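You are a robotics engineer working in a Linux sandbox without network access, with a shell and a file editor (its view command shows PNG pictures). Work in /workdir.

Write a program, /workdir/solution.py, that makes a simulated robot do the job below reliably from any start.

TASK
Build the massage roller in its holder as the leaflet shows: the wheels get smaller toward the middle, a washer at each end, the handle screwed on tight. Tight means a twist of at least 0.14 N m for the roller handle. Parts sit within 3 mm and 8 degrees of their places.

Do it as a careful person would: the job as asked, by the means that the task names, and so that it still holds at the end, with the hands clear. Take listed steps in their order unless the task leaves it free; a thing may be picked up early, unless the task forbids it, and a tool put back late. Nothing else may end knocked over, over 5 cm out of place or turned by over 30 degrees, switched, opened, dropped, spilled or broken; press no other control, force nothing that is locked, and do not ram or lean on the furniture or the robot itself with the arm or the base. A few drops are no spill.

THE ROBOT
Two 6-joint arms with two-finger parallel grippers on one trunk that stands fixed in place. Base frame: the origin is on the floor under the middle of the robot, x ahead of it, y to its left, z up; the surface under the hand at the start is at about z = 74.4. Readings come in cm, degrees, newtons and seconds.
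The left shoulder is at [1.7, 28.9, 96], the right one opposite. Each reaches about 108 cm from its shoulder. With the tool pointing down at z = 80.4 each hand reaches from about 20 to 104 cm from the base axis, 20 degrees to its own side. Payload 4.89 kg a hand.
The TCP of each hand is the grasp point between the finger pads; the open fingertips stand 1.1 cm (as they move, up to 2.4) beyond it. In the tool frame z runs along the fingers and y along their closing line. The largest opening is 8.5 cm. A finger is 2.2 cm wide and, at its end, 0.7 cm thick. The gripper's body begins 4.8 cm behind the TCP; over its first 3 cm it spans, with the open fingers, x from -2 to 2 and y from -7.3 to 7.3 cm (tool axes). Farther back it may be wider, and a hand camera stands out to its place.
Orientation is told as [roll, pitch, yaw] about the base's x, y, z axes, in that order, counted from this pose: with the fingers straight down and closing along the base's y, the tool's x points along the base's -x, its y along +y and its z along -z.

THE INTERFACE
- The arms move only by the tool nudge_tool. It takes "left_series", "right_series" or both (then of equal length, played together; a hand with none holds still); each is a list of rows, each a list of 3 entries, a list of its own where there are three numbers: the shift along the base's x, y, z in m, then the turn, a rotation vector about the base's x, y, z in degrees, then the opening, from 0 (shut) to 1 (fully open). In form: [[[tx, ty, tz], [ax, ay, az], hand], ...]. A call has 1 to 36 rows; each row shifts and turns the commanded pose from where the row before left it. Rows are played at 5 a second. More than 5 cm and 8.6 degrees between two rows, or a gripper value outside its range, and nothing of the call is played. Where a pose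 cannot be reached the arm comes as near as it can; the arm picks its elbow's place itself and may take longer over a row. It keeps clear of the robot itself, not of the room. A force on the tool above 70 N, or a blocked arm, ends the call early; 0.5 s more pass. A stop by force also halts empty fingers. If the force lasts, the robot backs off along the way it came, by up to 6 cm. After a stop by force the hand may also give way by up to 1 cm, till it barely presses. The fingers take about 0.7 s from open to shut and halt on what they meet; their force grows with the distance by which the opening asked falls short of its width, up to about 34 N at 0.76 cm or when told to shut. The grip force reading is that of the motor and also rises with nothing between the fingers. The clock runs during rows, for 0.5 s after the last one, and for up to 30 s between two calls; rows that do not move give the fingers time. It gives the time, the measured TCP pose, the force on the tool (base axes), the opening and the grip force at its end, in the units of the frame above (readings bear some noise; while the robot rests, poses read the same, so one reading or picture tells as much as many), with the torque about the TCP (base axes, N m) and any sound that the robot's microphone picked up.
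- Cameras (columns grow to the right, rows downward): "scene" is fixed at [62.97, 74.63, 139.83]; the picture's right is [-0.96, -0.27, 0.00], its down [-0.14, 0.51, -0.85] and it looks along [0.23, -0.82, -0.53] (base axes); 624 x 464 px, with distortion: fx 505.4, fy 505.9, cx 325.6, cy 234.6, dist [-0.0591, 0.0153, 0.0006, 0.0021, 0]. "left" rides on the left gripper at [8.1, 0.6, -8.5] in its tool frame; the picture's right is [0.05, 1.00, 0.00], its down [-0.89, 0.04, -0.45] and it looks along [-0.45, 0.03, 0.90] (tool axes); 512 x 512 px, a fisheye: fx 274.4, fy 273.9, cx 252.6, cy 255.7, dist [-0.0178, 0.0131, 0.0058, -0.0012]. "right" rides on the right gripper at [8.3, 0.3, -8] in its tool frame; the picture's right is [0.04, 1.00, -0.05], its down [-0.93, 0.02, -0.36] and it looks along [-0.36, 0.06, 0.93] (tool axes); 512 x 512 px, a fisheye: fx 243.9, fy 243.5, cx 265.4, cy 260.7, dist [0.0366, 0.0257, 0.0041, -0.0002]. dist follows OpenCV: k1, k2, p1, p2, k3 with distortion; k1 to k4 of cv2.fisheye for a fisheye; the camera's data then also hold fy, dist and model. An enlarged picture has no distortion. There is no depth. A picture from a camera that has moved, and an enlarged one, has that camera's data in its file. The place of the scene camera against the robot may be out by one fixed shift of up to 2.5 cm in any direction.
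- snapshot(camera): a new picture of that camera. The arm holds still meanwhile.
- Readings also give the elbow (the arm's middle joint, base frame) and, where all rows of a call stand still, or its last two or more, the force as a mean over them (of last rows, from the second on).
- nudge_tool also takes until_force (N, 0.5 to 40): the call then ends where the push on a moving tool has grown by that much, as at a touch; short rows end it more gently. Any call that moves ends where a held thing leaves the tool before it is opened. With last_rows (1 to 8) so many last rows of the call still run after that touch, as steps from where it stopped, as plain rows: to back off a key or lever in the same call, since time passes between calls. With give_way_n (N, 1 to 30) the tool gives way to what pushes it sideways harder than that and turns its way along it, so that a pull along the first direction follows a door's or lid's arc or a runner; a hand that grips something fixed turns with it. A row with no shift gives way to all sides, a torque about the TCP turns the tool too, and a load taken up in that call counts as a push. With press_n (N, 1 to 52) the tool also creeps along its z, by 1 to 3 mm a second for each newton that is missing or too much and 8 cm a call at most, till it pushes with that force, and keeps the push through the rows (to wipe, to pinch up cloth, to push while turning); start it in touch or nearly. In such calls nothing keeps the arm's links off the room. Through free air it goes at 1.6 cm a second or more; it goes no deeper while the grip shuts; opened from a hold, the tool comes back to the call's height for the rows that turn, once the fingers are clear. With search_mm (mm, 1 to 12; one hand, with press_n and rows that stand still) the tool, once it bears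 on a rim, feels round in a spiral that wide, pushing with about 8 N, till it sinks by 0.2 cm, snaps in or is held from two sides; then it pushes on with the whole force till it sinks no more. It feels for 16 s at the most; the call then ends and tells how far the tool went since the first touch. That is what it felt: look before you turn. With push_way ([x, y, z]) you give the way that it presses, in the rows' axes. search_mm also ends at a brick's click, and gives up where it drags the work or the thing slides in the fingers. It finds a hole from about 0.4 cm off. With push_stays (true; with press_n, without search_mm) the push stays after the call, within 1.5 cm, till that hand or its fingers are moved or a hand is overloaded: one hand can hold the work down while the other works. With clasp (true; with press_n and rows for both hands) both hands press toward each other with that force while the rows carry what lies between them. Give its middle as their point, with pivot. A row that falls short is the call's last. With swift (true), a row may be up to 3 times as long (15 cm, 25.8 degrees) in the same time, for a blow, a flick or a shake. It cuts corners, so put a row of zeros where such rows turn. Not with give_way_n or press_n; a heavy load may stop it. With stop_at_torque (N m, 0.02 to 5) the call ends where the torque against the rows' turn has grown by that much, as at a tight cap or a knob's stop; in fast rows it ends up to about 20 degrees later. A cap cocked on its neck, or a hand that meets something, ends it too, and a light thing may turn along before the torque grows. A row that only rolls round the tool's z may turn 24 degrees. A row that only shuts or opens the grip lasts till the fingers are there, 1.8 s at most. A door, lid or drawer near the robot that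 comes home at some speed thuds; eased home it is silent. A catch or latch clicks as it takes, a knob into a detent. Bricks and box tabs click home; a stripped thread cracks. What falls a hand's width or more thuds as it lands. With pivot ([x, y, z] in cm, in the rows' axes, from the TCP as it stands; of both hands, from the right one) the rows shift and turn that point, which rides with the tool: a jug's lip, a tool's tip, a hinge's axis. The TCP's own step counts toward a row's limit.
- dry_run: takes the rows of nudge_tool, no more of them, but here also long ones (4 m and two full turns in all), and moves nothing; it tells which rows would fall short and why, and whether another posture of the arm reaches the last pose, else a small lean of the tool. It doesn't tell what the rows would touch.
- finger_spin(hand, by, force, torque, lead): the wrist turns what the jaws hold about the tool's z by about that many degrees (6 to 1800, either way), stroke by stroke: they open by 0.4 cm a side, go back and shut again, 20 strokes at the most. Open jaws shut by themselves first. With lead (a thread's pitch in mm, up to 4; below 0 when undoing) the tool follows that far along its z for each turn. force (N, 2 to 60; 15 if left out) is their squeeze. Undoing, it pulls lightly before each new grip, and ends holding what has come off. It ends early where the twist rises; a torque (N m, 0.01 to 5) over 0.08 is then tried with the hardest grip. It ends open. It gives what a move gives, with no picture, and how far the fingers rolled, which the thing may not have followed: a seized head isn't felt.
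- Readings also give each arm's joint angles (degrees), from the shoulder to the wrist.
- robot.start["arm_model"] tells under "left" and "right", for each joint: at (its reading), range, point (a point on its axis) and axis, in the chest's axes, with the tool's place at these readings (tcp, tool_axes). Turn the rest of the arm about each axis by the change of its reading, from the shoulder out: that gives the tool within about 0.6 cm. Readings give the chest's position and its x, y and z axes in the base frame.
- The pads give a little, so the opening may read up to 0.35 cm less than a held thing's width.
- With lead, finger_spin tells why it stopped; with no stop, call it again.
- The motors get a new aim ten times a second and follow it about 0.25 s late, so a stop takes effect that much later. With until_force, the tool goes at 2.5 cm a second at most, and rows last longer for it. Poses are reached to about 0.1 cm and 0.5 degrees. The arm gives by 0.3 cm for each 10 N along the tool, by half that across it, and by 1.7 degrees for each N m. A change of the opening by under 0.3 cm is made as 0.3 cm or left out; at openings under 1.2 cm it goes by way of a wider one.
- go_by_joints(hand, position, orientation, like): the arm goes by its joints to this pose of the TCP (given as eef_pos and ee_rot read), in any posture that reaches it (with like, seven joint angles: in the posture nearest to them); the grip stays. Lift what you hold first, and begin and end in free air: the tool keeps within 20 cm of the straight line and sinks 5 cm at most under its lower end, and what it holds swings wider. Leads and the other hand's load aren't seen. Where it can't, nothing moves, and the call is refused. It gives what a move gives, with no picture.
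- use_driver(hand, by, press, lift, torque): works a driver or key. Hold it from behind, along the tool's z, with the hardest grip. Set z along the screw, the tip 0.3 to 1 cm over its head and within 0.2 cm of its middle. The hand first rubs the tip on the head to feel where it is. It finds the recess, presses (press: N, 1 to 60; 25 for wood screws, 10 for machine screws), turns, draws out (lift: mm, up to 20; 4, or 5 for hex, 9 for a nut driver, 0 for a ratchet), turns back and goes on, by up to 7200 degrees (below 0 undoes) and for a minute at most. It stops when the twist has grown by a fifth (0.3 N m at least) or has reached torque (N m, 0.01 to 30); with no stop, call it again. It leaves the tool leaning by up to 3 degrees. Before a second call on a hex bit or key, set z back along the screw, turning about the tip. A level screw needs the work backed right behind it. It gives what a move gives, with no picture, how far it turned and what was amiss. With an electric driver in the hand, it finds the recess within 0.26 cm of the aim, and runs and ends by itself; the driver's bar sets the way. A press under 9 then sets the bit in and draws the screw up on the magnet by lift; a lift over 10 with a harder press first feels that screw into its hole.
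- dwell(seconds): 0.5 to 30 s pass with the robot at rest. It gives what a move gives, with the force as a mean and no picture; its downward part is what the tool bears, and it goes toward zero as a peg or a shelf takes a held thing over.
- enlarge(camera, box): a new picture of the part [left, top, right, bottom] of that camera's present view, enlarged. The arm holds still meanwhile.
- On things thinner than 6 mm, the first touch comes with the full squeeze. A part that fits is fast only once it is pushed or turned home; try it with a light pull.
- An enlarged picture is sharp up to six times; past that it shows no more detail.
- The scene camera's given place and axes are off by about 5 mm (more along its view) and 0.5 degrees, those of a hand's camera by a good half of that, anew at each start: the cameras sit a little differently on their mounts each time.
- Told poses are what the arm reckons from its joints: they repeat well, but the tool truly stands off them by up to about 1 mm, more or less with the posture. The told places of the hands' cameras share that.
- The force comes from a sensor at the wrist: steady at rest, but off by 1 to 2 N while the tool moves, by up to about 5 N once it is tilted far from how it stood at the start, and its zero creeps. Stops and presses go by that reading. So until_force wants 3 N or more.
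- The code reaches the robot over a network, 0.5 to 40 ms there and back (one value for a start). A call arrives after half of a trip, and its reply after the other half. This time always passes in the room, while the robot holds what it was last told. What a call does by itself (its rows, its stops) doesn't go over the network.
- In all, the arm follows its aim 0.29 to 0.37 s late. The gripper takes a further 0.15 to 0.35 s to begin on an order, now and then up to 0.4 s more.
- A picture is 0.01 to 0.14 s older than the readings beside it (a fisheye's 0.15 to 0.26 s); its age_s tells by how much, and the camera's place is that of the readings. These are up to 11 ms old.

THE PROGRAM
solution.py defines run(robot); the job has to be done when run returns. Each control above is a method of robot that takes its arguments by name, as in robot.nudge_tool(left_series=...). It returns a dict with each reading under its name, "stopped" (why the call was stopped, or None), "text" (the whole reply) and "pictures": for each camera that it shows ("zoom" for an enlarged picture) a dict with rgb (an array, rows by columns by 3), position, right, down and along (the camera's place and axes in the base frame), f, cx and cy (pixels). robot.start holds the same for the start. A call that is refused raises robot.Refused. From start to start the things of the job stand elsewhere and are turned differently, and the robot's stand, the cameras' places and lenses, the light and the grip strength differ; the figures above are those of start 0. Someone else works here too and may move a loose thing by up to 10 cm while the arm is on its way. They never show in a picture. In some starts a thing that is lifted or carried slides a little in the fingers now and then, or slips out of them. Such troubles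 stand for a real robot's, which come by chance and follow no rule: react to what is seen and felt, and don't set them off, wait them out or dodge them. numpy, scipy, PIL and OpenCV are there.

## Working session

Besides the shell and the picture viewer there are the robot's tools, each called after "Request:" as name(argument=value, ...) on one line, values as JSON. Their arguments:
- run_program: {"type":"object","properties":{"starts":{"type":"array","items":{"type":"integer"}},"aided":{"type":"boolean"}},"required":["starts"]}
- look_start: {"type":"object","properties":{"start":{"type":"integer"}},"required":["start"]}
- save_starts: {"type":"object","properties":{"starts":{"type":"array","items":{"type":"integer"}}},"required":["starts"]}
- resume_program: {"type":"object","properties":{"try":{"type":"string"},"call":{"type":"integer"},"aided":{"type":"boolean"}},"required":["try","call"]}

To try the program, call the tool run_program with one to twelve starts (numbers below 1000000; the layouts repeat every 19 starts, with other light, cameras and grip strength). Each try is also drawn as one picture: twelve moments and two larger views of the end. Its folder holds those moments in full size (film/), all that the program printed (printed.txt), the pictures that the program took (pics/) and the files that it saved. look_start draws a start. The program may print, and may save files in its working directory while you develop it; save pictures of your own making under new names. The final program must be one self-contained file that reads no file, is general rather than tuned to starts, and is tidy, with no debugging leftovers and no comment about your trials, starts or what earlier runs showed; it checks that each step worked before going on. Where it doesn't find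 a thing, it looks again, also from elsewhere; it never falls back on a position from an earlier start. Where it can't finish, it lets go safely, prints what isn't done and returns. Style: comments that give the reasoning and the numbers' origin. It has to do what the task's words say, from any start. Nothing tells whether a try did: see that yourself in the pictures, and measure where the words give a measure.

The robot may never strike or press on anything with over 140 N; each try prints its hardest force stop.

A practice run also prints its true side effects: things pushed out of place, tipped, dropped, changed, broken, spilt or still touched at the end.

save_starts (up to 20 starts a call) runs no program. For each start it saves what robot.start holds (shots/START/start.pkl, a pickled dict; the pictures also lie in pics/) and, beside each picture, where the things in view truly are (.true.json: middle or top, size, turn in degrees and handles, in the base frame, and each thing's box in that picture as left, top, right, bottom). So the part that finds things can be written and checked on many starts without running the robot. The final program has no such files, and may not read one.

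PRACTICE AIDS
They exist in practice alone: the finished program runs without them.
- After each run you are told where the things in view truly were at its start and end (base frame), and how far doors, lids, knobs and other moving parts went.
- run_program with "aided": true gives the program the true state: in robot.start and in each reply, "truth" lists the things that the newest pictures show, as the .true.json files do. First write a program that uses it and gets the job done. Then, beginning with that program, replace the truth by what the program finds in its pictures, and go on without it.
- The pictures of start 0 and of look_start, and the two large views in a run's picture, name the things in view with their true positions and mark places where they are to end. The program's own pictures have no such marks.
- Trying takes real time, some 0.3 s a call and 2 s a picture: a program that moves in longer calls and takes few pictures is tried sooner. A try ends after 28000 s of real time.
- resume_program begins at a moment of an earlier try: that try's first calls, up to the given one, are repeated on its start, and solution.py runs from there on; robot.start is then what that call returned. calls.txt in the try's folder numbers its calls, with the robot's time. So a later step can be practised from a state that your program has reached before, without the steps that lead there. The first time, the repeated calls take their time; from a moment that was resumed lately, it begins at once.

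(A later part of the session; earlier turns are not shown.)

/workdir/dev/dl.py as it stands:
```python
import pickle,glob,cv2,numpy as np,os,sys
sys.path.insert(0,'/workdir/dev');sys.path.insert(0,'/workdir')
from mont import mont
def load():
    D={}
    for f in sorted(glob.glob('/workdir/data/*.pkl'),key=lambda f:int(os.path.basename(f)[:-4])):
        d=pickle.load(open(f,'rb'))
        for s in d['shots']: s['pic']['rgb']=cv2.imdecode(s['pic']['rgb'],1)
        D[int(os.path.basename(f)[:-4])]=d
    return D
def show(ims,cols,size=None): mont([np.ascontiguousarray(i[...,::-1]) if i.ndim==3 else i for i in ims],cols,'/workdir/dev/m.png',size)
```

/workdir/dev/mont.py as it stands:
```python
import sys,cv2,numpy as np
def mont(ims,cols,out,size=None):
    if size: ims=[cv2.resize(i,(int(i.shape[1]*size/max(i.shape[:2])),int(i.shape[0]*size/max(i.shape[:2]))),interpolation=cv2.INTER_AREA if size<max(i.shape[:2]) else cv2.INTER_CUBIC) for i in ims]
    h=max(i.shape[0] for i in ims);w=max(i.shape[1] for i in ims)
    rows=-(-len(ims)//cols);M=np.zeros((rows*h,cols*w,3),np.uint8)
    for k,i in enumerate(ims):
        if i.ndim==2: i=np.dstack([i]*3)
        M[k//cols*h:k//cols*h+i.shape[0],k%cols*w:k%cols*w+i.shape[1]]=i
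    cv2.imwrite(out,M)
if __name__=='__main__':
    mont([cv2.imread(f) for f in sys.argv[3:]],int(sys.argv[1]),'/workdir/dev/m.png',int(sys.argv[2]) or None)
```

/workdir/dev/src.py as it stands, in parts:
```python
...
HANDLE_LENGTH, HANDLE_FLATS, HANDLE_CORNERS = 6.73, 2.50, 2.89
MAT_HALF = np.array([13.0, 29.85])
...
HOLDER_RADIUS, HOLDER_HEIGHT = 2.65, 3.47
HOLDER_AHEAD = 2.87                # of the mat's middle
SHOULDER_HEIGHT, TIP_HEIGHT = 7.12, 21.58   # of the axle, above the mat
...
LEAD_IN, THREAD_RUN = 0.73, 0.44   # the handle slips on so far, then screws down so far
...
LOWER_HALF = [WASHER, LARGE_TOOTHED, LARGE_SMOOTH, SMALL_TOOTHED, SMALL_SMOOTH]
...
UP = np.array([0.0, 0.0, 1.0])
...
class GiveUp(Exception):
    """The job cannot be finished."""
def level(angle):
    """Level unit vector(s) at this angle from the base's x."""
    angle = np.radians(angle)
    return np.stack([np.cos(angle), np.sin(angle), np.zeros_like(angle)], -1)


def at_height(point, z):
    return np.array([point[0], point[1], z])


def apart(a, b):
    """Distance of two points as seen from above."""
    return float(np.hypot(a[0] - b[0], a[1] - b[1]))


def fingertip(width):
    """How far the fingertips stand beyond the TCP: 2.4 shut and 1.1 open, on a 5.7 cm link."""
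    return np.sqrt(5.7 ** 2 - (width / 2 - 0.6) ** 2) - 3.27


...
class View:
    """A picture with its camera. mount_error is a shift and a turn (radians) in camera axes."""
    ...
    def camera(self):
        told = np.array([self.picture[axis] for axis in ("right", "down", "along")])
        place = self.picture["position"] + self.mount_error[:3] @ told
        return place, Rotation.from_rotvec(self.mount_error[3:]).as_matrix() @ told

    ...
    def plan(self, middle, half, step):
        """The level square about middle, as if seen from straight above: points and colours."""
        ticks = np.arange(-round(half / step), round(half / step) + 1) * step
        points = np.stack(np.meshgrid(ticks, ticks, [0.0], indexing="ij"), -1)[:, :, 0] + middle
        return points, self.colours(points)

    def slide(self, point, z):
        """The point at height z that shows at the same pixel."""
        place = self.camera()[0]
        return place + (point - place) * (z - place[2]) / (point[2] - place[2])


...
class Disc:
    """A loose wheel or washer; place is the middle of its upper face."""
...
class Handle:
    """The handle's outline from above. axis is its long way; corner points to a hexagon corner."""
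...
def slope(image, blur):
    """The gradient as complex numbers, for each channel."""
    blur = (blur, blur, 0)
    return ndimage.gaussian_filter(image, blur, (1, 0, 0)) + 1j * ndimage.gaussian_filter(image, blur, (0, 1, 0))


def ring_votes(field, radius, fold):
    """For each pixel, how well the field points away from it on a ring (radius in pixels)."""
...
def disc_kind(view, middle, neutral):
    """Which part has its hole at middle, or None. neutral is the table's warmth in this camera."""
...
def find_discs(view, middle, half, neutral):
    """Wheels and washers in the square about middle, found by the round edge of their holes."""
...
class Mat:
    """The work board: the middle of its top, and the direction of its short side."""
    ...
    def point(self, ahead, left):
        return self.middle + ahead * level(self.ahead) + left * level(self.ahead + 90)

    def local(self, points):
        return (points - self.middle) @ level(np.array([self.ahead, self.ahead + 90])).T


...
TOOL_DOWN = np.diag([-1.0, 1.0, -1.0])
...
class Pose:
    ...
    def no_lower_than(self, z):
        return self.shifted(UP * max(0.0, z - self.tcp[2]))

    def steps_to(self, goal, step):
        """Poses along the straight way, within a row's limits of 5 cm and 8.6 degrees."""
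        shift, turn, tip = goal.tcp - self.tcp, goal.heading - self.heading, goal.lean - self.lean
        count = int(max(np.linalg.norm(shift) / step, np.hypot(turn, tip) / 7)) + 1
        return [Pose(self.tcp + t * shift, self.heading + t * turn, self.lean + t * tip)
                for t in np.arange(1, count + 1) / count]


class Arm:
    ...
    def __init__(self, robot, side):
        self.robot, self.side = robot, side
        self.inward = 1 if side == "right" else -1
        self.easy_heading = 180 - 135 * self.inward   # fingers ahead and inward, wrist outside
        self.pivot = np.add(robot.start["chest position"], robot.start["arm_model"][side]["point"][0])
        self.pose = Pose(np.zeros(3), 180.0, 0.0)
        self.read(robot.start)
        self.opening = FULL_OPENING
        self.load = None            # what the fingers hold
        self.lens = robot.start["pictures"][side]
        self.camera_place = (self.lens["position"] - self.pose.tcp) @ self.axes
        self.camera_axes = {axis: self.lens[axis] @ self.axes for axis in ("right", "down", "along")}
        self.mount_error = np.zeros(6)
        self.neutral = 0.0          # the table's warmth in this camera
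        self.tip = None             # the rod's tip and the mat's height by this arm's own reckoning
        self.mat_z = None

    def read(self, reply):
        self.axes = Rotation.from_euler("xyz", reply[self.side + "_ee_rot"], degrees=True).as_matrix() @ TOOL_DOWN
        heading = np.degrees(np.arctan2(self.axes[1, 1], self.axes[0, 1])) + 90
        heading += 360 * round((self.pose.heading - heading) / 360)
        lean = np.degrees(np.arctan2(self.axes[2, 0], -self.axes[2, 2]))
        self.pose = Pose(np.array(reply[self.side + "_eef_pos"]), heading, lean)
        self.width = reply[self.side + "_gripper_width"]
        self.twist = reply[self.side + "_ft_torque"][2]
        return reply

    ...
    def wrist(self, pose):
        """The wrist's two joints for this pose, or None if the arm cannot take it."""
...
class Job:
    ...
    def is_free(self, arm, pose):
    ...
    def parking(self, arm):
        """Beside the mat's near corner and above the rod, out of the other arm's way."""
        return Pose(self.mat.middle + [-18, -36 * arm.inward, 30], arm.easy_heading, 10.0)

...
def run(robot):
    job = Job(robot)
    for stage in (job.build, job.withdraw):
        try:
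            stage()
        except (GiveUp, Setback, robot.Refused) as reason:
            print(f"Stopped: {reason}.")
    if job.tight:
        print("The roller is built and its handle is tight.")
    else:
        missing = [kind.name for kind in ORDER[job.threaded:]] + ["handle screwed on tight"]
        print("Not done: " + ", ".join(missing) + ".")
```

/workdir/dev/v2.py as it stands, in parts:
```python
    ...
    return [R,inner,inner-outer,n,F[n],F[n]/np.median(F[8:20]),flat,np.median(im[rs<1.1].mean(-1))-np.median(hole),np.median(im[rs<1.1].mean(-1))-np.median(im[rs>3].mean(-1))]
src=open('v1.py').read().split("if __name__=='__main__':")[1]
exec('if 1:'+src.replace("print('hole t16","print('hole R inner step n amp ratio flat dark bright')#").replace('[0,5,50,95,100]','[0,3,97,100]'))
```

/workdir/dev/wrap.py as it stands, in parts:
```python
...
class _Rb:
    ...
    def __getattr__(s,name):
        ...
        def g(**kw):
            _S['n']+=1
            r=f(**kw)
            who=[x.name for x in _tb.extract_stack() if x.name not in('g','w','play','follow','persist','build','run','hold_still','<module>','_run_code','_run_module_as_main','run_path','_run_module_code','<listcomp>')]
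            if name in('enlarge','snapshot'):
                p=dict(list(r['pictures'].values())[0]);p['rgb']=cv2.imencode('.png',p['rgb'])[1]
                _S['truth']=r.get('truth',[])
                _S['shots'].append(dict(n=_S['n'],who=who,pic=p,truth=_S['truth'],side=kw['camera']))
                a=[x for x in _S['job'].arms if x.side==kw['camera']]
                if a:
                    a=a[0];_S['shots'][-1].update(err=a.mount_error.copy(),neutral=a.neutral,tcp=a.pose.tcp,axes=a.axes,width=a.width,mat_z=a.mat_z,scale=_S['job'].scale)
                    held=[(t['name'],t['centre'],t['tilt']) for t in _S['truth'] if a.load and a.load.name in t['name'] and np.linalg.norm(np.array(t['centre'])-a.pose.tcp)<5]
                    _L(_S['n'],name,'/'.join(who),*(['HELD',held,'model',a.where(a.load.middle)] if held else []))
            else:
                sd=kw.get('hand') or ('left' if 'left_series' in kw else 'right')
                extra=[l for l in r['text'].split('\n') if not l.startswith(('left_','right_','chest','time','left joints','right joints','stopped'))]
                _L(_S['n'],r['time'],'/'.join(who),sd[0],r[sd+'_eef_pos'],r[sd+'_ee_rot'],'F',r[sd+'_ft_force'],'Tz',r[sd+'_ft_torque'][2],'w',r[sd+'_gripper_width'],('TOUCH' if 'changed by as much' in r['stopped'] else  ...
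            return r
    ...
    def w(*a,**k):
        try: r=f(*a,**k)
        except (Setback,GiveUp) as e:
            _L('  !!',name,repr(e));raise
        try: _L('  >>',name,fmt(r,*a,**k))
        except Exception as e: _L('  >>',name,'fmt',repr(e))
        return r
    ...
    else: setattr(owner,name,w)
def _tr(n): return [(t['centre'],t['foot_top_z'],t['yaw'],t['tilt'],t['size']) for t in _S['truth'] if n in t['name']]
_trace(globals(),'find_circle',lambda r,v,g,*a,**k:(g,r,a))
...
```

```bash
cd /workdir && cat > dev/fake.py <<'E'
"""Kinematic stand-in for planner tests: python fake.py first last [v]"""
import sys,pickle,json,glob,io,contextlib,traceback,collections,time
sys.path.insert(0,'/workdir/dev')
import numpy as np, src
from src import *
np.set_printoptions(precision=1,suppress=True,linewidth=200,legacy='1.25')
KINDS={k.name:k for k in LOWER_HALF}
def layout(n):
    T={}
    for f in glob.glob(f'/workdir/shots/{n}/**/*.true.json',recursive=True):
        j=json.load(open(f));j=j if isinstance(j,list) else [v for v in j.values() if isinstance(v,list)][0]
        for t in j: T[(t['name'],tuple(t['centre']))]=t
    return pickle.load(open(f'/workdir/shots/{n}/start.pkl','rb')),list(T.values())
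class Thing: pass
class Fake:
    class Refused(Exception): pass
    def __init__(s,seed,verbose=False):
        s.rng=r=np.random.default_rng(seed);s.start,T=layout(seed%29);s.v=verbose;s.calls=0
        ax=[t for t in T if 'axle' in t['name']][0]
        s.k=(ax['foot_top_z'][1]-ax['foot_top_z'][0])/21.18;s.tip=at_height(ax['centre'],ax['foot_top_z'][1]);s.z=s.tip[2]-s.k*TIP_HEIGHT
        a=ax['yaw']+90;s.mat=Mat(at_height(s.tip,s.z)-HOLDER_AHEAD*level(a),a);s.things=[]
        for t in T:
            nm=t['name'].replace('end ','').replace('roller ','')
            if nm in KINDS or nm=='handle':
                o=Thing();o.name=nm;o.c=np.array(t['centre'],float);o.ax=level(r.uniform(0,360)) if nm=='handle' else UP.copy();o.on=False;s.things.append(o)
        if seed>=29:
            for o in s.things:
                if r.random()<.25:
                    for _ in range(20):
                        c=o.c+r.uniform(3,10)*level(r.uniform(0,360))
                        if apart(c,s.tip)>7 and s.mat.local(c)[0]>-14 and s.mat.local(c)[0]<19 and all(apart(c,p.c)>s.rad(o)+s.rad(p)+.8 for p in s.things if p is not o): o.c=c;s.settle(o);break
        s.tcp={d:np.array(s.start[d+'_eef_pos'],float) for d in('left','right')};s.R={d:TOOL_DOWN.copy() for d in s.tcp};s.w={d:8.5 for d in s.tcp};s.held={d:None for d in s.tcp};s.tz=0;s.screwed=0
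    def rad(s,o): return 3.6 if o.name=='handle' else KINDS[o.name].radius*s.k
    def half(s,o): return s.k*((HANDLE_LENGTH if abs(o.ax[2])>.9 else HANDLE_FLATS) if o.name=='handle' else KINDS[o.name].thickness)/2
    def ground(s,p,o=None):
        if o and apart(p,s.tip)<.3: return s.tip[2]-LEAD_IN-s.screwed if o.name=='handle' else s.z+s.k*SHOULDER_HEIGHT+sum(2*s.half(q) for q in s.things if q.on)
        return s.z-.75*((abs(s.mat.local(p))-s.k*MAT_HALF).max()>0)
    def settle(s,o):
        o.ax=UP*np.sign(o.ax[2]) if abs(o.ax[2])>.9 else at_height(o.ax,0)/np.hypot(*o.ax[:2])
        o.c=at_height(o.c,s.ground(o.c,o)+s.half(o));o.on=apart(o.c,s.tip)<.3
    def reply(s,stopped=None):
        s.calls+=1;r={'stopped':stopped,'text':''}
        for d in s.tcp: r.update({d+'_eef_pos':s.tcp[d].copy(),d+'_ee_rot':Rotation.from_matrix(s.R[d]@TOOL_DOWN).as_euler('xyz',degrees=True),d+'_gripper_width':s.w[d],d+'_ft_torque':[0,0,s.tz],d+'_ft_force':[0,0,0]})
        return r
    def nudge_tool(s,until_force=None,**k):
        d='left' if 'left_series' in k else 'right';stop=None;assert len(k[d+'_series'])<=36
        for t,a,op in k[d+'_series']:
            assert np.linalg.norm(t)<=.05 and np.linalg.norm(a)<=8.6
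            o=s.held[d];w=op*8.5
            if o and w>s.w[d]: s.settle(o);s.held[d]=o=None;s.tz=0
            if not o:
                s.w[d]=w
                for q in s.things:
                    if w<1 and np.linalg.norm(q.c-s.tcp[d]-s.R[d][:,2]*1.4)<2:
                        s.held[d]=o=q;q.loc=(q.c-s.tcp[d])@s.R[d];q.lax=q.ax@s.R[d];s.w[d]=s.k*(2.6 if q.name=='handle' else 2*KINDS[q.name].radius-.1)
            n=6 if until_force else 1
            for _ in range(n):
                s.tcp[d]=s.tcp[d]+100*np.array(t)/n;s.R[d]=Rotation.from_rotvec(np.array(a)/n,degrees=True).as_matrix()@s.R[d]
                if o: o.c=s.tcp[d]+s.R[d]@o.loc;o.ax=s.R[d]@o.lax
                if o and s.screwed and a[2]<0: s.tz=.35
                p=s.tcp[d]+s.R[d]@[-1.1,0,fingertip(s.w[d])]
                if until_force and t[2]<-1e-5 and(p[2]<s.ground(p) or o and o.c[2]-s.half(o)<s.ground(o.c,o)): stop='touch';break
            if stop: break
        if s.v: print('   ',d[0],'/'.join(x.name for x in traceback.extract_stack()[6:-3]),s.tcp[d],'h',round(np.degrees(np.arctan2(s.R[d][1,1],s.R[d][0,1]))+90)%360,round(s.w[d],1),stop or '')
        return s.reply(stop)
    def finger_spin(s,hand,**k):
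        s.tcp[hand]=s.tcp[hand]-UP*(.44-s.screwed);r=1250*(not s.screwed);s.screwed=.44
        if s.held[hand]: s.settle(s.held[hand])
        s.held[hand]=None;s.w[hand]=3.7;return {**s.reply('torque asked for'),'fingers rolled':r}
    def snapshot(s,camera,box=None):
        L=s.start['pictures'][camera];M=s.R[camera]@TOOL_DOWN
        p={**L,**{a:M@L[a] for a in('right','down','along')},'position':s.tcp[camera]+M@(np.array(L['position'])-s.start[camera+'_eef_pos'])}
        return {**s.reply(),'pictures':{camera:p,'zoom':p}}
    enlarge=snapshot
def patch(F):
    def circle(view,guess,radii,search,bright):
        c=[at_height(F.tip,F.z+F.k*HOLDER_HEIGHT)] if radii[0]>2 else [F.tip] if bright else [o.c+UP*F.half(o) for o in F.things if o.name!='handle']
        c=min((view.slide(p,guess[2]) for p in c),key=lambda p:apart(p,guess));return c if apart(c,guess)<search else None
    src.find_circle=circle
    src.mat_outline=lambda v,m,h:np.array([v.slide(F.mat.point(a*13*F.k,b*29.85*F.k),m[2])[:2] for a in(1,-1) for b in(1,-1)],np.float32)
    src.find_discs=lambda v,m,h,n:[Disc(KINDS[o.name],v.slide(o.c+UP*F.half(o),m[2])) for o in F.things if o.name!='handle' and not o.on and abs(o.c-m)[:2].max()<h]
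    def hs(v,m,h,*a):
        o=[o for o in F.things if o.name=='handle'][0];st=abs(o.ax[2])>.9
        return [Handle(v.slide(o.c+st*UP*F.half(o),m[2]),3.5 if st else 7,2.9,np.degrees(np.arctan2(o.ax[1],o.ax[0]))%180,F.rng.uniform(-30,30))] if abs(o.c-m)[:2].max()<h and not o.on else []
    src.find_handles=hs
    src.bore_contrast=lambda v,f,n,*a:float([o for o in F.things if o.name=='handle'][0].ax@n>.7)
    try:
        import fake_more;fake_more.patch(F,src)
    except ImportError: pass
def one(seed,v=False):
    try: F=Fake(seed,v)
    except IndexError: return seed,'nolayout',0,0
    if len(F.things)!=11: return seed,'nolayout',0,0
    patch(F);out=io.StringIO();t=time.time()
    with contextlib.redirect_stdout(sys.stdout if v else out):
        try: run(F)
        except Exception: print(traceback.format_exc()[-400:])
    c=collections.Counter(l[:70] if not l.startswith(' ') else l for l in out.getvalue().split('\n') if l and 'is built' not in l and 'Not done' not in l)
    return seed,('' if all(o.on for o in F.things) else 'FAIL ')+'; '.join(f'{k} x{n}' for k,n in c.items()),F.calls,time.time()-t
if __name__=='__main__':
    if len(sys.argv)==2: print(one(int(sys.argv[1]),True))
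    else:
        import multiprocessing as mp
        R=mp.Pool().map(one,range(int(sys.argv[1]),int(sys.argv[2])),1);R=[r for r in R if r[1]!='nolayout']
        for r in [r for r in R if r[1]][:25]: print(r[:3])
        print(len(R),'runs',sum('FAIL' in r[1] for r in R),'fail; calls',np.percentile([r[2] for r in R],[0,50,100]),'cpu',max(r[3] for r in R))
E
nproc; cd dev; export OMP_NUM_THREADS=1; time python fake.py 0 19
```

```text
2
(1, 'FAIL Trying again: no free way for the right arm. x8; Stopped: a step failed again and again. x1', 261)
(2, 'FAIL Trying again: no free way for the left arm. x8; Stopped: a step failed again and again. x1', 92)
(14, 'FAIL Trying again: no free way for the right arm. x8; Stopped: a step failed again and again. x1', 308)
(15, 'FAIL Trying again: no free way for the left arm. x8; Stopped: a step failed again and again. x1', 92)
15 runs 4 fail; calls [ 92. 299. 322.] cpu 1.5934245586395264
real	0m9.313s
user	0m16.344s
sys	0m0.261s
```

```bash
cd /workdir/dev && cat > t3.py <<'E'
from fake import *
import fake
f=Job.travel
def tv(j,arm,goal):
    try: return f(j,arm,goal)
    except Setback:
        print(arm.side,'from',arm.pose,'to',goal,'tip',j.tip,file=sys.stderr)
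        hub = replace(j.parking(arm), lean=0.0)
        for by_hub in(0,1):
          for height in (8,19,28):
            first, last = (pose.no_lower_than(j.mat.z + height) for pose in (arm.pose, goal))
            route = [first, *([replace(hub, heading=pose.heading) for pose in (first, last)] if by_hub else []), last]
            p=next(pose for a, b in zip(route, route[1:]) for pose in a.steps_to(b, 1.5) if not j.is_free(arm,pose))
            print(' ',by_hub,height,p.tcp,round(p.heading),round(p.lean),'reach' if arm.wrist(p) is None else 'coll',file=sys.stderr)
        raise GiveUp('x')
Job.travel=tv
for s in map(int,sys.argv[1:]): one(s)
E
python t3.py 1 2 14; python -c "
from fake import *
for n in range(29):
    s,T=layout(n);print(n,len(T),any('axle' in t['name'] for t in T),end='; ')
print(s['arm_model']['left']['range'])"
```

```text
0 11 False; 1 12 True; 2 13 True; 3 12 True; 4 13 True; 5 12 True; 6 11 False; 7 13 True; 8 13 True; 9 13 True; 10 13 True; 11 12 True; 12 13 True; 13 11 False; 14 12 True; 15 12 True; 16 13 True; 17 11 False; 18 12 True; 19 13 True; 20 13 True; 21 12 True; 22 13 True; 23 11 False; 24 13 True; 25 13 True; 26 13 True; 27 13 True; 28 11 False; [[-170.0, 170.0], [-95.0, 112.0], [0.0, 0.0], [2.0, 164.0], [-66.0, 273.0], [-170.0, 170.0], [-175.0, 175.0]]right from Pose(tcp=array([ 88.8, -19.9, 104. ]), heading=45.0, lean=40.0) to Pose(tcp=array([ 88.6, -19.2,  81.4]), heading=354, lean=40.0) tip [79.7 -5.9 96.4]
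  0 8 [ 88.7 -19.8  99.5] 114 40 reach
  0 19 [ 88.7 -19.8 102.1] 107 40 reach
  0 28 [ 88.7 -19.8 103.9] 107 40 reach
  1 8 [ 58.9 -41.6 105.5] 340 0 reach
  1 19 [ 58.9 -41.6 105.5] 340 0 reach
  1 28 [ 58.9 -41.6 105.5] 340 0 reach
left from Pose(tcp=array([ 89.1,  22.2, 101.7]), heading=315.0, lean=40.0) to Pose(tcp=array([89.2, 21.3, 79.8]), heading=6, lean=40.0) tip [79.1 -0.2 94.8]
  0 8 [89.2 22.  97.3] 246 40 reach
  0 19 [89.2 22.1 99.9] 253 40 reach
  0 28 [ 89.2  22.1 101.9] 253 40 reach
  1 8 [ 58.2  35.7 103.9] 13 0 reach
  1 19 [ 58.2  35.7 103.9] 13 0 reach
  1 28 [ 58.2  35.7 103.9] 13 0 reach
right from Pose(tcp=array([ 82.4, -43.3,  88.5]), heading=45.0, lean=40.0) to Pose(tcp=array([ 75. , -29.1,  83.5]), heading=345, lean=40.0) tip [ 76.5 -17.   96.9]
  0 8 [ 79.5 -37.7  86.5] 164 40 reach
  0 19 [ 79.8 -38.3  93.7] 150 40 reach
  0 28 [ 80.3 -39.3 102.7] 129 40 reach
  1 8 [ 55.6 -52.7 104.7] 331 0 reach
  1 19 [ 55.6 -52.7 104.7] 331 0 reach
  1 28 [ 55.6 -52.7 104.7] 331 0 reach
```

```bash
cd /workdir && for s in 0 1 2 3 4 5 9 11 15 18; do echo == $s; grep -E '>> (calib|touch)' runs/012_start$s/log.txt | sed -e 's/array//g;s/[(),]//g;s/  */ /g' -e "s/'//g" | cut -c1-170; done
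```

```text
== 0
 >> calibrate left err [ 0.05 -0.09 -0.34] [ 0.18 -0.08 -0.41] tip [81.29 -3.09 96.62] matz 74.88 scale 1.007 [[81.3 -3.1 86.1] [75.5 96.7] -94.0 0 [2.5 2.9 21.2]]
 >> calibrate right err [-0.21 0.15 0.54] [-0.17 -0.14 -0.25] tip [81.24 -3.09 96.56] matz 74.81 scale 1.008 [[81.3 -3.1 86.1] [75.5 96.7] -94.0 0 [2.5 2.9 21.2]]
 >> touch_mat right 75.08
 >> touch_mat left 75.13
== 1
 >> calibrate left err [-0.12 0.14 0.49] [-0.25 0.14 0.2 ] tip [79.71 -5.83 96.22] matz 75.24 scale 0.973 [[79.7 -5.9 86.2] [75.9 96.4] -97.0 0 [2.4 2.8 20.5]]
 >> calibrate right err [0.23 0.35 0.25] [ 0.06 -0.03 -0.1 ] tip [79.63 -5.76 96.32] matz 75.51 scale 0.965 [[79.7 -5.9 86.2] [75.9 96.4] -97.0 0 [2.4 2.8 20.5]]
 >> touch_mat right 75.47
== 2
 >> calibrate left err [ 0.07 -0.06 0.05] [ 0.18 -0.07 -0.14] tip [79.13 -0.2 94.74] matz 73.57 scale 0.981 [[79.1 -0.2 84.5] [74.3 94.8] -89.0 0 [2.4 2.8 20.5]]
 >> calibrate right err [0.06 0.17 0.17] [-0.21 -0.04 -0.03] tip [79.14 -0.18 94.74] matz 73.8 scale 0.971 [[79.1 -0.2 84.5] [74.3 94.8] -89.0 0 [2.4 2.8 20.5]]
 >> touch_mat right 73.89
 >> touch_mat left 73.89
== 3
 >> calibrate left err [-0.09 0.01 0.71] [-0.07 -0.15 0.35] tip [ 81.91 -10.61 96.68] matz 74.31 scale 1.037 [[81.9 -10.6 86.1] [75.3 96.9] -93.0 0 [2.6 2.9 21.6]]
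 >> calibrate right err [0.21 0.03 0.21] [ 0.23 -0.32 0.22] tip [ 81.89 -10.53 96.75] matz 74.53 scale 1.03 [[81.9 -10.6 86.1] [75.3 96.9] -93.0 0 [2.6 2.9 21.6]]
 >> touch_mat right 74.9
== 4
 >> calibrate left err [-0.05 0.12 0.7 ] [ 0.14 -0.02 0.27] tip [80.95 -1.79 95.59] matz 74.41 scale 0.981 [[81.0 -1.8 85.4] [75.0 95.7] -94.0 0 [2.4 2.8 20.6]]
 >> calibrate right err [ 0.22 0.06 -0.01] [-0.03 -0.03 -0.35] tip [81.02 -1.8 95.77] matz 74.81 scale 0.971 [[81.0 -1.8 85.4] [75.0 95.7] -94.0 0 [2.4 2.8 20.6]]
 >> touch_mat right 74.71
 >> touch_mat left 74.56
== 5
 >> calibrate left err [-0.1 0.07 -0.27] [0.06 0.05 0.03] tip [81. 4.16 95.63] matz 73.7 scale 1.017 [[81.0 4.2 85.1] [74.4 95.8] -84.0 0 [2.5 2.9 21.4]]
 >> calibrate right err [-0.08 0.07 0.07] [ 0.28 0.07 -0.2 ] tip [81.02 4.16 95.88] matz 74.05 scale 1.012 [[81.0 4.2 85.1] [74.4 95.8] -84.0 0 [2.5 2.9 21.4]]
 >> touch_mat right 74.02
== 9
 >> calibrate left err [-0.21 -0.14 -0.39] [ 0.13 -0.1 0. ] tip [82.08 -8.37 97.65] matz 75.1 scale 1.045 [[82.1 -8.4 86.8] [76.0 97.7] -89.0 0 [2.6 3.0 21.7]]
 >> calibrate right err [-0.17 0.25 0.29] [-0.08 -0.09 0.15] tip [82.07 -8.32 97.72] matz 75.39 scale 1.035 [[82.1 -8.4 86.8] [76.0 97.7] -89.0 0 [2.6 3.0 21.7]]
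 >> touch_mat right 75.51
 >> touch_mat left 75.58
== 11
 >> calibrate left err [0.17 0.39 0.27] [-0.14 -0.18 -0.04] tip [78.58 5.79 96.42] matz 74.95 scale 0.995 [[78.6 5.8 86.1] [75.7 96.5] -84.0 0 [2.5 2.8 20.8]]
 >> calibrate right err [ 0.12 -0.03 0.57] [0.2 0.15 0.08] tip [78.57 5.82 96.59] matz 75.35 scale 0.984 [[78.6 5.8 86.1] [75.7 96.5] -84.0 0 [2.5 2.8 20.8]]
 >> touch_mat right 75.32
 >> touch_mat left 75.29
== 15
 >> calibrate left err [-0.05 -0.12 0.4 ] [-0.24 0.11 0.16] tip [79.65 -2.43 96.28] matz 75.59 scale 0.959 [[79.6 -2.4 85.9] [75.7 96.1] -87.0 0 [2.4 2.8 20.4]]
 >> calibrate right err [ 0.12 0.26 -0.16] [-0.06 -0.07 0.03] tip [79.6 -2.36 96.15] matz 75.36 scale 0.963 [[79.6 -2.4 85.9] [75.7 96.1] -87.0 0 [2.4 2.8 20.4]]
 >> touch_mat right 75.35
 >> touch_mat left 75.37
== 18
 >> calibrate left err [ 0.19 0.13 -0.1 ] [0.28 0.11 0.42] tip [79.76 11.1 97.48] matz 75.11 scale 1.037 [[79.7 11.0 86.5] [75.6 97.5] -86.0 0 [2.6 3.0 22.0]]
 >> calibrate right err [0.02 0.02 0.47] [ 0.11 -0.24 0.02] tip [79.81 10.94 97.44] matz 74.91 scale 1.044 [[79.7 11.0 86.5] [75.6 97.5] -86.0 0 [2.6 3.0 22.0]]
 >> touch_mat right 75.13
 >> touch_mat left 75.15
```

```bash
cd /workdir && L=runs/012_start18/log.txt; grep -B5 -A3 'a finger met' $L | cut -c1-250; grep -B6 'grip missed' $L | cut -c1-250;  grep -B3 -A1 'slipped' $L | cut -c1-350; grep -h STOP runs/012*/log.txt | sed 's/.*STOP//' | sort | uniq -c
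```

```text
74 121.1 add_disc/take_disc/travel/move r [69.44, -11.49, 81.58] [0.1, 39.7, -120.0] F [0.6, 0.9, -0.1] Tz -0.04 w 7.05  
75 121.9 add_disc/take_disc/look r [69.43, -11.49, 81.6] [0.1, 39.6, -120.0] F [0.6, 0.9, -0.1] Tz -0.04 w 7.05  
76 enlarge add_disc/take_disc/look
  >> find_circle (array([ 69.65, -11.05,  76.63]), array([ 69.56, -11.67,  76.63]), ((0.41, 0.58), 0.6))
77 125.1 add_disc/take_disc/close_on/feel r [69.33, -11.88, 78.56] [0.1, 40.2, -119.6] F [0.8, 0.6, 0.6] Tz 0.0 w 7.05 TOUCH 
  !! add_disc Setback('a finger met something beside the large toothed wheel')
78 126.5 clear_hands/let_go/grip r [69.33, -11.88, 78.56] [0.1, 40.2, -119.6] F [0.5, 0.5, -0.2] Tz -0.02 w 8.52  
79 127.5 clear_hands/move r [69.28, -11.92, 84.92] [0.1, 40.2, -119.7] F [0.5, 0.6, -0.6] Tz -0.03 w 8.52  
  >> clear_hands (None, 1)
238 379.5 add_disc/take_disc/look r [91.18, 3.64, 80.99] [-0.1, 40.1, -150.1] F [1.1, 0.0, -0.2] Tz 0.02 w 4.45  
239 enlarge add_disc/take_disc/look
  >> find_circle (array([91.78,  3.91, 75.14]), array([91.73,  3.89, 75.14]), ((0.41, 0.58), 0.6))
240 383.0 add_disc/take_disc/close_on/feel r [91.06, 3.54, 77.51] [-0.2, 40.1, -150.2] F [1.2, 0.4, 0.5] Tz -0.01 w 4.45 TOUCH 
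241 383.8 add_disc/take_disc/close_on/move r [91.04, 3.52, 77.69] [0.5, 40.0, -149.7] F [1.0, -0.1, 0.2] Tz 0.01 w 4.45  
242 386.0 add_disc/take_disc/close_on/grip r [91.03, 3.54, 77.71] [0.5, 40.0, -149.7] F [0.6, 0.0, 0.3] Tz 0.01 w 0.0  
  !! add_disc Setback('the grip missed the washer')
612 1084.9 add_handle/stand_handle/take_handle/close_on/grip r [73.76, -3.26, 78.15] [-0.1, 0.1, -88.5] F [0.4, 0.3, 0.8] Tz 0.0 w 3.0  
613 1086.1 add_handle/stand_handle/take_handle/close_on/move r [73.75, -3.26, 82.16] [-0.1, 0.2, -88.5] F [0.6, 0.0, 0.2] Tz -0.02 w 0.0 STOP stopped in row 2 (right hand): the held thing left the tool; the commanded pose is now the measured one 
614 1087.3 add_handle/stand_handle/take_handle/close_on/move r [73.76, -3.25, 82.15] [-0.1, 0.2, -88.5] F [0.6, 0.7, 0.0] Tz -0.02 w 0.0  
  !! add_handle Setback('the handle slipped out of the fingers')
615 1088.7 clear_hands/let_go/grip r [73.76, -3.25, 82.15] [-0.1, 0.2, -88.5] F [0.4, 0.2, 0.0] Tz -0.02 w 1.6  
--
1023 1880.1 add_handle/stand_handle/take_handle/close_on/move r [73.88, -3.32, 82.22] [-0.2, 0.1, -89.3] F [0.3, 0.4, 0.5] Tz -0.01 w 3.0  
1024 1880.6 add_handle/stand_handle/lower_onto_mat/travel/move r [73.89, -3.32, 82.42] [-0.2, 0.1, -89.3] F [0.6, 0.4, 0.6] Tz -0.02 w 0.0 STOP stopped in row 1 (right hand): the held thing left the tool; the commanded pose is now the measured one 
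1025 1881.8 add_handle/stand_handle/lower_onto_mat/travel/move r [73.89, -3.33, 82.42] [-0.2, 0.1, -89.3] F [0.5, 0.4, 0.4] Tz -0.02 w 0.0  
  !! add_handle Setback('the handle slipped out of the fingers')
1026 1883.2 withdraw/clear_hands/let_go/grip r [73.89, -3.32, 82.42] [-0.2, 0.1, -89.3] F [0.3, 0.3, 0.7] Tz -0.03 w 1.6  
      1  stopped in row 1 (right hand): the held thing left the tool; the commanded pose is now the measured one 
      1  stopped in row 2 (right hand): the held thing left the tool; the commanded pose is now the measured one 
      1  the twist at the wrist rose to the torque asked for ['fingers rolled: 361.0', 'strokes: 5']
```

```bash
cd /workdir && cat > dev/sh.py <<'E'
"""sh.py rundir n1 n2 ... | who-substring : montage of logged shots"""
import sys,pickle,cv2,numpy as np
from dl import show
def shots(run):
    S=pickle.load(open(f'/workdir/runs/{run}/shots.pkl','rb'))
    for s in S: s['pic']['rgb']=cv2.imdecode(s['pic']['rgb'],1);s['w']='/'.join(s['who'])
    return S
def lab(s):
    im=s['pic']['rgb'].copy();cv2.putText(im,str(s['n']),(5,im.shape[0]//10),0,im.shape[0]/330,(255,0,0),3);return im
if __name__=='__main__':
    size=int(sys.argv[1]);ims=[]
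    for a in sys.argv[2:]:
        if '_start' in a: S=shots(a)
        else: ims+=[lab(s) for s in S if (s['n']==int(a) if a.isdigit() else a in s['w'])]
    show(ims,min(len(ims),1280//size),size)
E
grep -h HELD runs/012_start{0,11,18}/log.txt | grep -v handle | python3 -c "
import sys,re
for l in sys.stdin:
    v=[float(x) for x in re.findall(r'-?\d+\.?\d*',l.split('HELD')[1])]
    print(l.split()[0],[round(v[-3+i]-v[i],2) for i in range(3)],int(v[3]),end='; ')
"
```

```text
64 [0.03, -0.05, -0.05] 0; 82 [0.15, -0.14, -0.05] 0; 101 [-0.07, -0.07, -0.1] 0; 119 [0.0, 0.01, -0.09] 0; 138 [0.01, 0.05, -0.01] 0; 158 [-0.16, 0.21, -0.07] 1; 177 [0.05, 0.04, -0.04] 1; 197 [0.04, 0.0, -0.09] 1; 217 [-0.06, -0.03, 0.02] 0; 242 [0.07, 0.0, -0.03] 0; 64 [0.03, 0.0, -0.03] 0; 82 [0.05, -0.02, -0.05] 0; 115 [-0.07, -0.1, 0.02] 0; 133 [-0.03, -0.02, -0.04] 0; 152 [-0.06, 0.01, -0.04] 0; 172 [0.04, 0.01, -0.03] 1; 191 [0.06, -0.1, 0.0] 1; 211 [-0.03, 0.06, -0.06] 0; 231 [0.0, 0.05, 0.0] 0; 251 [0.0, 0.0, 0.03] 0; 64 [0.03, 0.06, -0.06] 0; 92 [0.09, -0.03, 0.0] 0; 111 [0.02, 0.09, 0.03] 0; 129 [-0.01, 0.03, -0.08] 0; 148 [0.16, 0.03, -0.03] 5; 168 [0.11, -0.05, 0.02] 1; 187 [0.04, -0.07, -0.05] 0; 207 [0.05, 0.06, 0.0] 0; 227 [0.09, -0.06, 0.01] 0; 270 [0.05, -0.14, -0.01] 0; 
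```

```bash
cd /workdir/dev && python sh.py 320 012_start18 76 86 148 239 012_start11 97 012_start18 270 012_start0 64 158; sed -n '/^243 /,/^270 /p' ../runs/012_start18/log.txt | grep -E 'note|circle|close_on|!!' | cut -c1-220; python - <<'E'
from sh import *
for s in shots('012_start18'):
    if s['n'] in(73,76,83): print(s['n'],[(t['centre'],t['tilt']) for t in s['truth'] if 'large toothed' in t['name']])
    if 235<s['n']<270: print(s['n'],[(t['centre'],t['tilt'],t['foot_top_z']) for t in s['truth'] if 'washer' in t['name'] and t['centre'][2]<80])
E
```

```text
  >> note ([('washer', array([56.38,  0.81, 74.96]), 7.53), ('washer', array([92.59,  3.74, 75.71]), 1.65)], Handle(place=array([ 86.24, -10.65,  76.11]), length=7.3613433837890625, width=2.9280810356140137, axis=19.7468
  >> note ([], Handle(place=array([ 86.24, -10.65,  76.11]), length=7.3613433837890625, width=2.9280810356140137, axis=19.74683380126953, corner=8.312057273590469))
  >> note ([], Handle(place=array([ 86.24, -10.65,  76.11]), length=7.3613433837890625, width=2.9280810356140137, axis=19.74683380126953, corner=8.312057273590469))
  !! add_disc Setback('the washer is no longer where it lay')
  >> note ([('washer', array([92.8 ,  3.88, 74.96]), 1.87)], Handle(place=array([ 86.24, -10.65,  76.11]), length=7.3613433837890625, width=2.9280810356140137, axis=19.74683380126953, corner=8.312057273590469))
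  >> find_circle (array([92.8 ,  3.88, 75.14]), array([92.78,  3.85, 75.14]), ((0.41, 0.58), 0.6))
264 416.3 add_disc/take_disc/close_on/feel r [92.02, 3.5, 76.91] [-0.2, 40.0, -150.3] F [1.0, 0.4, 0.1] Tz 0.0 w 4.49  
265 417.9 add_disc/take_disc/close_on/grip r [92.02, 3.51, 76.92] [-0.2, 40.0, -150.3] F [0.9, 0.3, 0.3] Tz 0.0 w 3.08  
266 418.9 add_disc/take_disc/close_on/move r [92.01, 3.51, 80.84] [-0.2, 39.9, -150.3] F [0.3, -0.1, -0.8] Tz -0.02 w 3.08  
73 [([69.5, -11.0, 75.9], 0), ([79.0, -7.6, 75.9], 0)]
76 [([70.7, -13.8, 75.9], 0), ([79.0, -7.6, 75.9], 0)]
236 [([91.6, 4.0, 75.3], 21, [74.2, 76.3])]
239 [([91.6, 4.0, 75.3], 21, [74.2, 76.3])]
247 [([92.7, 4.0, 74.8], 0, [74.4, 75.2])]
251 [([92.7, 4.0, 74.8], 0, [74.4, 75.2])]
255 [([92.7, 4.0, 74.8], 0, [74.4, 75.2])]
260 [([92.7, 4.0, 74.8], 0, [74.4, 75.2])]
263 [([92.7, 4.0, 74.8], 0, [74.4, 75.2])]
```

View /workdir/dev/m.png

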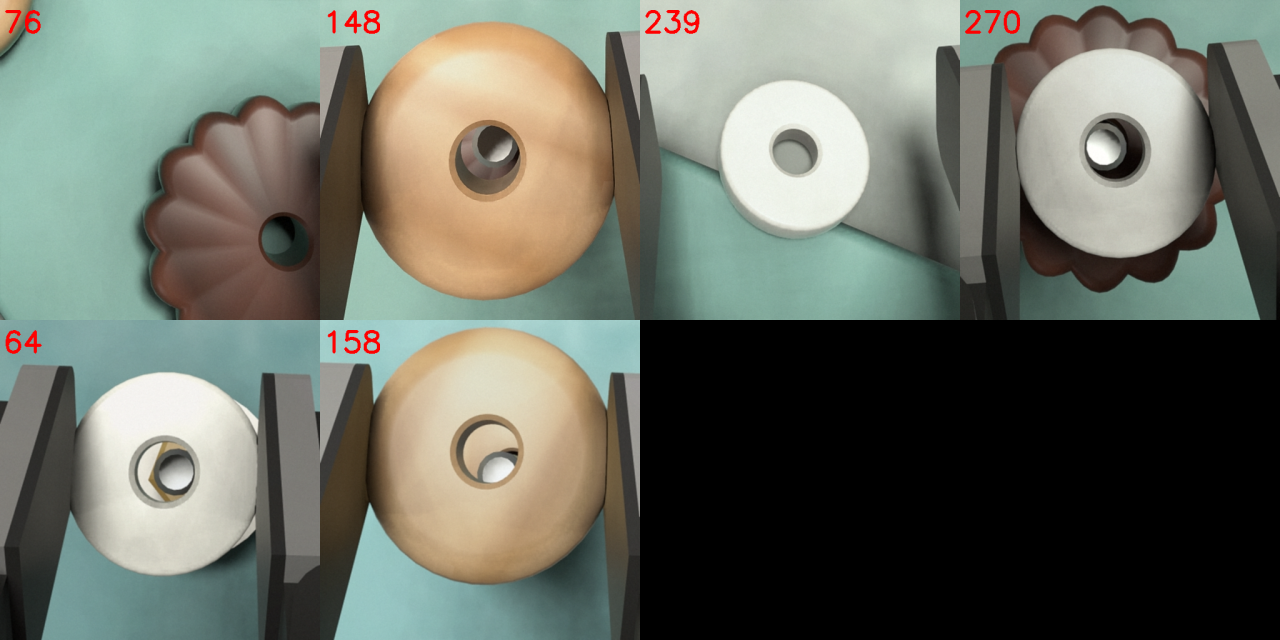

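```bash
cd /workdir/dev && cat > t4.py <<'E'
from sh import *
from src import *
import src,glob,os
np.set_printoptions(precision=2,suppress=True,linewidth=200,legacy='1.25')
def pim(v,c,h): 
    p,col=v.plan(np.array(c,float),h,h/80);return np.clip(np.exp(col)-12,0,255).astype(np.uint8)
ims=[];tot=0
for run in sorted(sum((glob.glob('/workdir/runs/'+a+'*') for a in sys.argv[1:]),[])):
    seen=set()
    for s in shots(os.path.basename(run)):
        if not('overview' in s['w'] or 'take_disc/look_down' in s['w']) or 'measure_mat' in s['w']: continue
        v=View(s['pic'],s['err'])
        for t in s['truth']:
            if not('wheel' in t['name'] or 'washer' in t['name']) or t['centre'][2]>79: continue
            c=at_height(t['centre'],t['foot_top_z'][1])
            if apart(c,s['pic']['position'])>(20 if 'overview' in s['w'] else 11): continue
            key=(tuple(t['centre']),tuple(np.round(s['pic']['position'])))
            if key in seen: continue
            seen.add(key);tot+=1
            m=v.slide(c,s['mat_z']+1.2)
            f=[d for d in find_discs(v,m,2,s['neutral']) if apart(d.place,m)<.6]
            if not f or f[0].kind.name not in t['name']:
                step=.07;p,col=v.plan(m,2,step);field=slope(col,1);field=(field**2).sum(-1)/((abs(field)**2).sum(-1)+.0012)
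                print(len(ims),run[-11:],s['n'],t['name'],c-s['pic']['position'],round(ring_votes(field,.48/step,2)[22:36,22:36].max(),2),getattr(disc_kind(v,m,s['neutral']),'name',None));ims.append(pim(v,m,4))
print(tot)
if ims: show(ims[:32],8,160)
E
python t4.py 011 012
```

```text
80
```

View /workdir/dev/m.png

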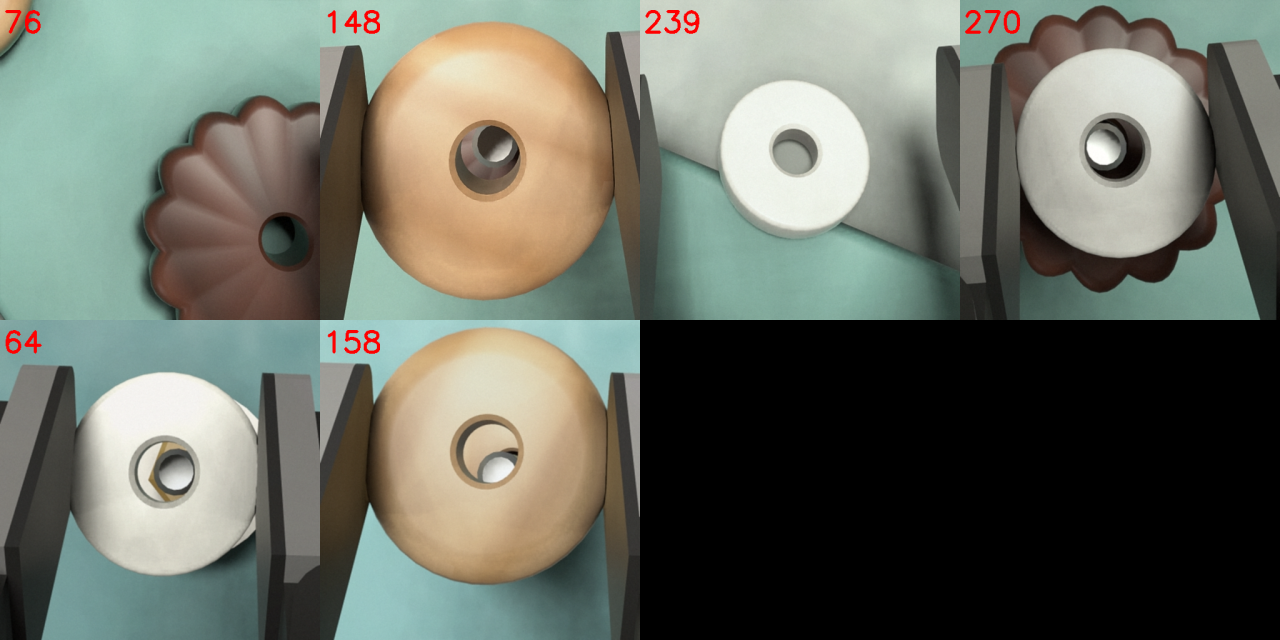

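```bash
cd /workdir && python - <<'E'
import re,numpy as np
for s in (11,18):
    rel=None;out=[]
    for l in open(f'runs/012_start{s}/log.txt'):
        if 'lower_onto_mat/let_go' in l and 'handle' in l: rel=[float(x) for x in re.findall(r'-?\d+\.?\d*',l.split(' r ')[1])][:6]
        if '>> see_handle' in l and rel:
            t=[float(x) for x in re.findall(r'-?\d+\.?\d*',l.split('), [(')[1])]
            out.append((round(t[0]-rel[0],1),round(t[1]-rel[1],1)));rel=None
    print(s,*out)
E
grep 'bore_c' runs/012_start{0,11,18}/log.txt | awk '{print $NF}' | sort -n | uniq -c | tr '\n' ' '; cd dev; python - <<'E'
from sh import *
from src import *
ims=[]
S=shots('012_start18')
for s in S:
    if s['n']==247:
        v=View(s['pic'],s['err']);p,col=v.plan(np.array([56.38,.81,74.96]),5,.03);ims.append(np.clip(np.exp(col)-12,0,255).astype(np.uint8));ims.append(s['pic']['rgb'])
ims+=[s['pic']['rgb'] for s in S if 'bored_end' in s['w']][:2]
for r in('012_start0','011_start8'):
    S=shots(r);ims+=[s['pic']['rgb'] for s in S if 'bored_end' in s['w']][:1]+[S[-1]['pic']['rgb']]
show(ims,4,300)
E
```

```text
11 (0.1, 0.2) (0.1, -0.1) (-0.0, -0.1) (-0.0, 0.1) (0.0, -0.0) (-0.0, 0.1) (0.0, -0.2) (-0.0, -0.2) (0.0, 0.2) (-0.0, 0.0) (-0.0, 0.2) (-0.0, -0.0) (-0.1, 0.0) (-0.0, 0.1) (-0.0, 0.1) (0.0, -0.1) (0.0, -0.0) (-0.0, 0.0) (0.1, -0.1) (0.1, 0.0) (-0.0, 0.1) (0.0, 0.0) (-0.0, 0.0) (-0.0, -0.2) (-0.0, -0.2) (-0.0, -0.1) (0.1, -0.0) (-0.0, 0.1) (0.0, 0.1) (-0.0, -0.1) (-0.1, 0.1) (0.1, 0.1) (0.0, -0.1) (-0.0, 0.1) (0.0, -0.0) (0.0, -0.1) (-0.0, -0.0) (0.0, 0.1) (-0.1, 0.0)
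18 (-0.0, -0.1) (-0.3, 0.0) (-0.0, 0.1) (-0.2, 0.2) (-0.0, 0.1) (-0.0, 0.3) (-0.0, 0.3) (-0.0, 0.2) (-0.0, 0.2) (-0.0, -0.1) (-0.2, 0.2) (-0.1, 0.2) (-0.0, -0.0) (0.0, 0.2) (-0.1, 0.1) (-0.1, 0.3) (0.0, 0.0) (-0.0, 0.1) (-0.2, 0.2) (-0.0, 0.1) (-0.1, 0.3) (-0.1, 0.2) (-0.1, 0.1) (-0.3, 0.1) (0.0, -0.1) (-0.0, 0.1) (0.0, 0.2) (-0.1, 0.2) (0.0, 0.0) (-0.1, 0.1) (-0.2, 0.1) (-0.1, 0.1) (-0.0, 0.2) (0.0, 0.1) (-0.0, 0.1)
      1 -0.01      59 -0.0      16 0.0       1 0.56       1 1.01       1 1.32 
```

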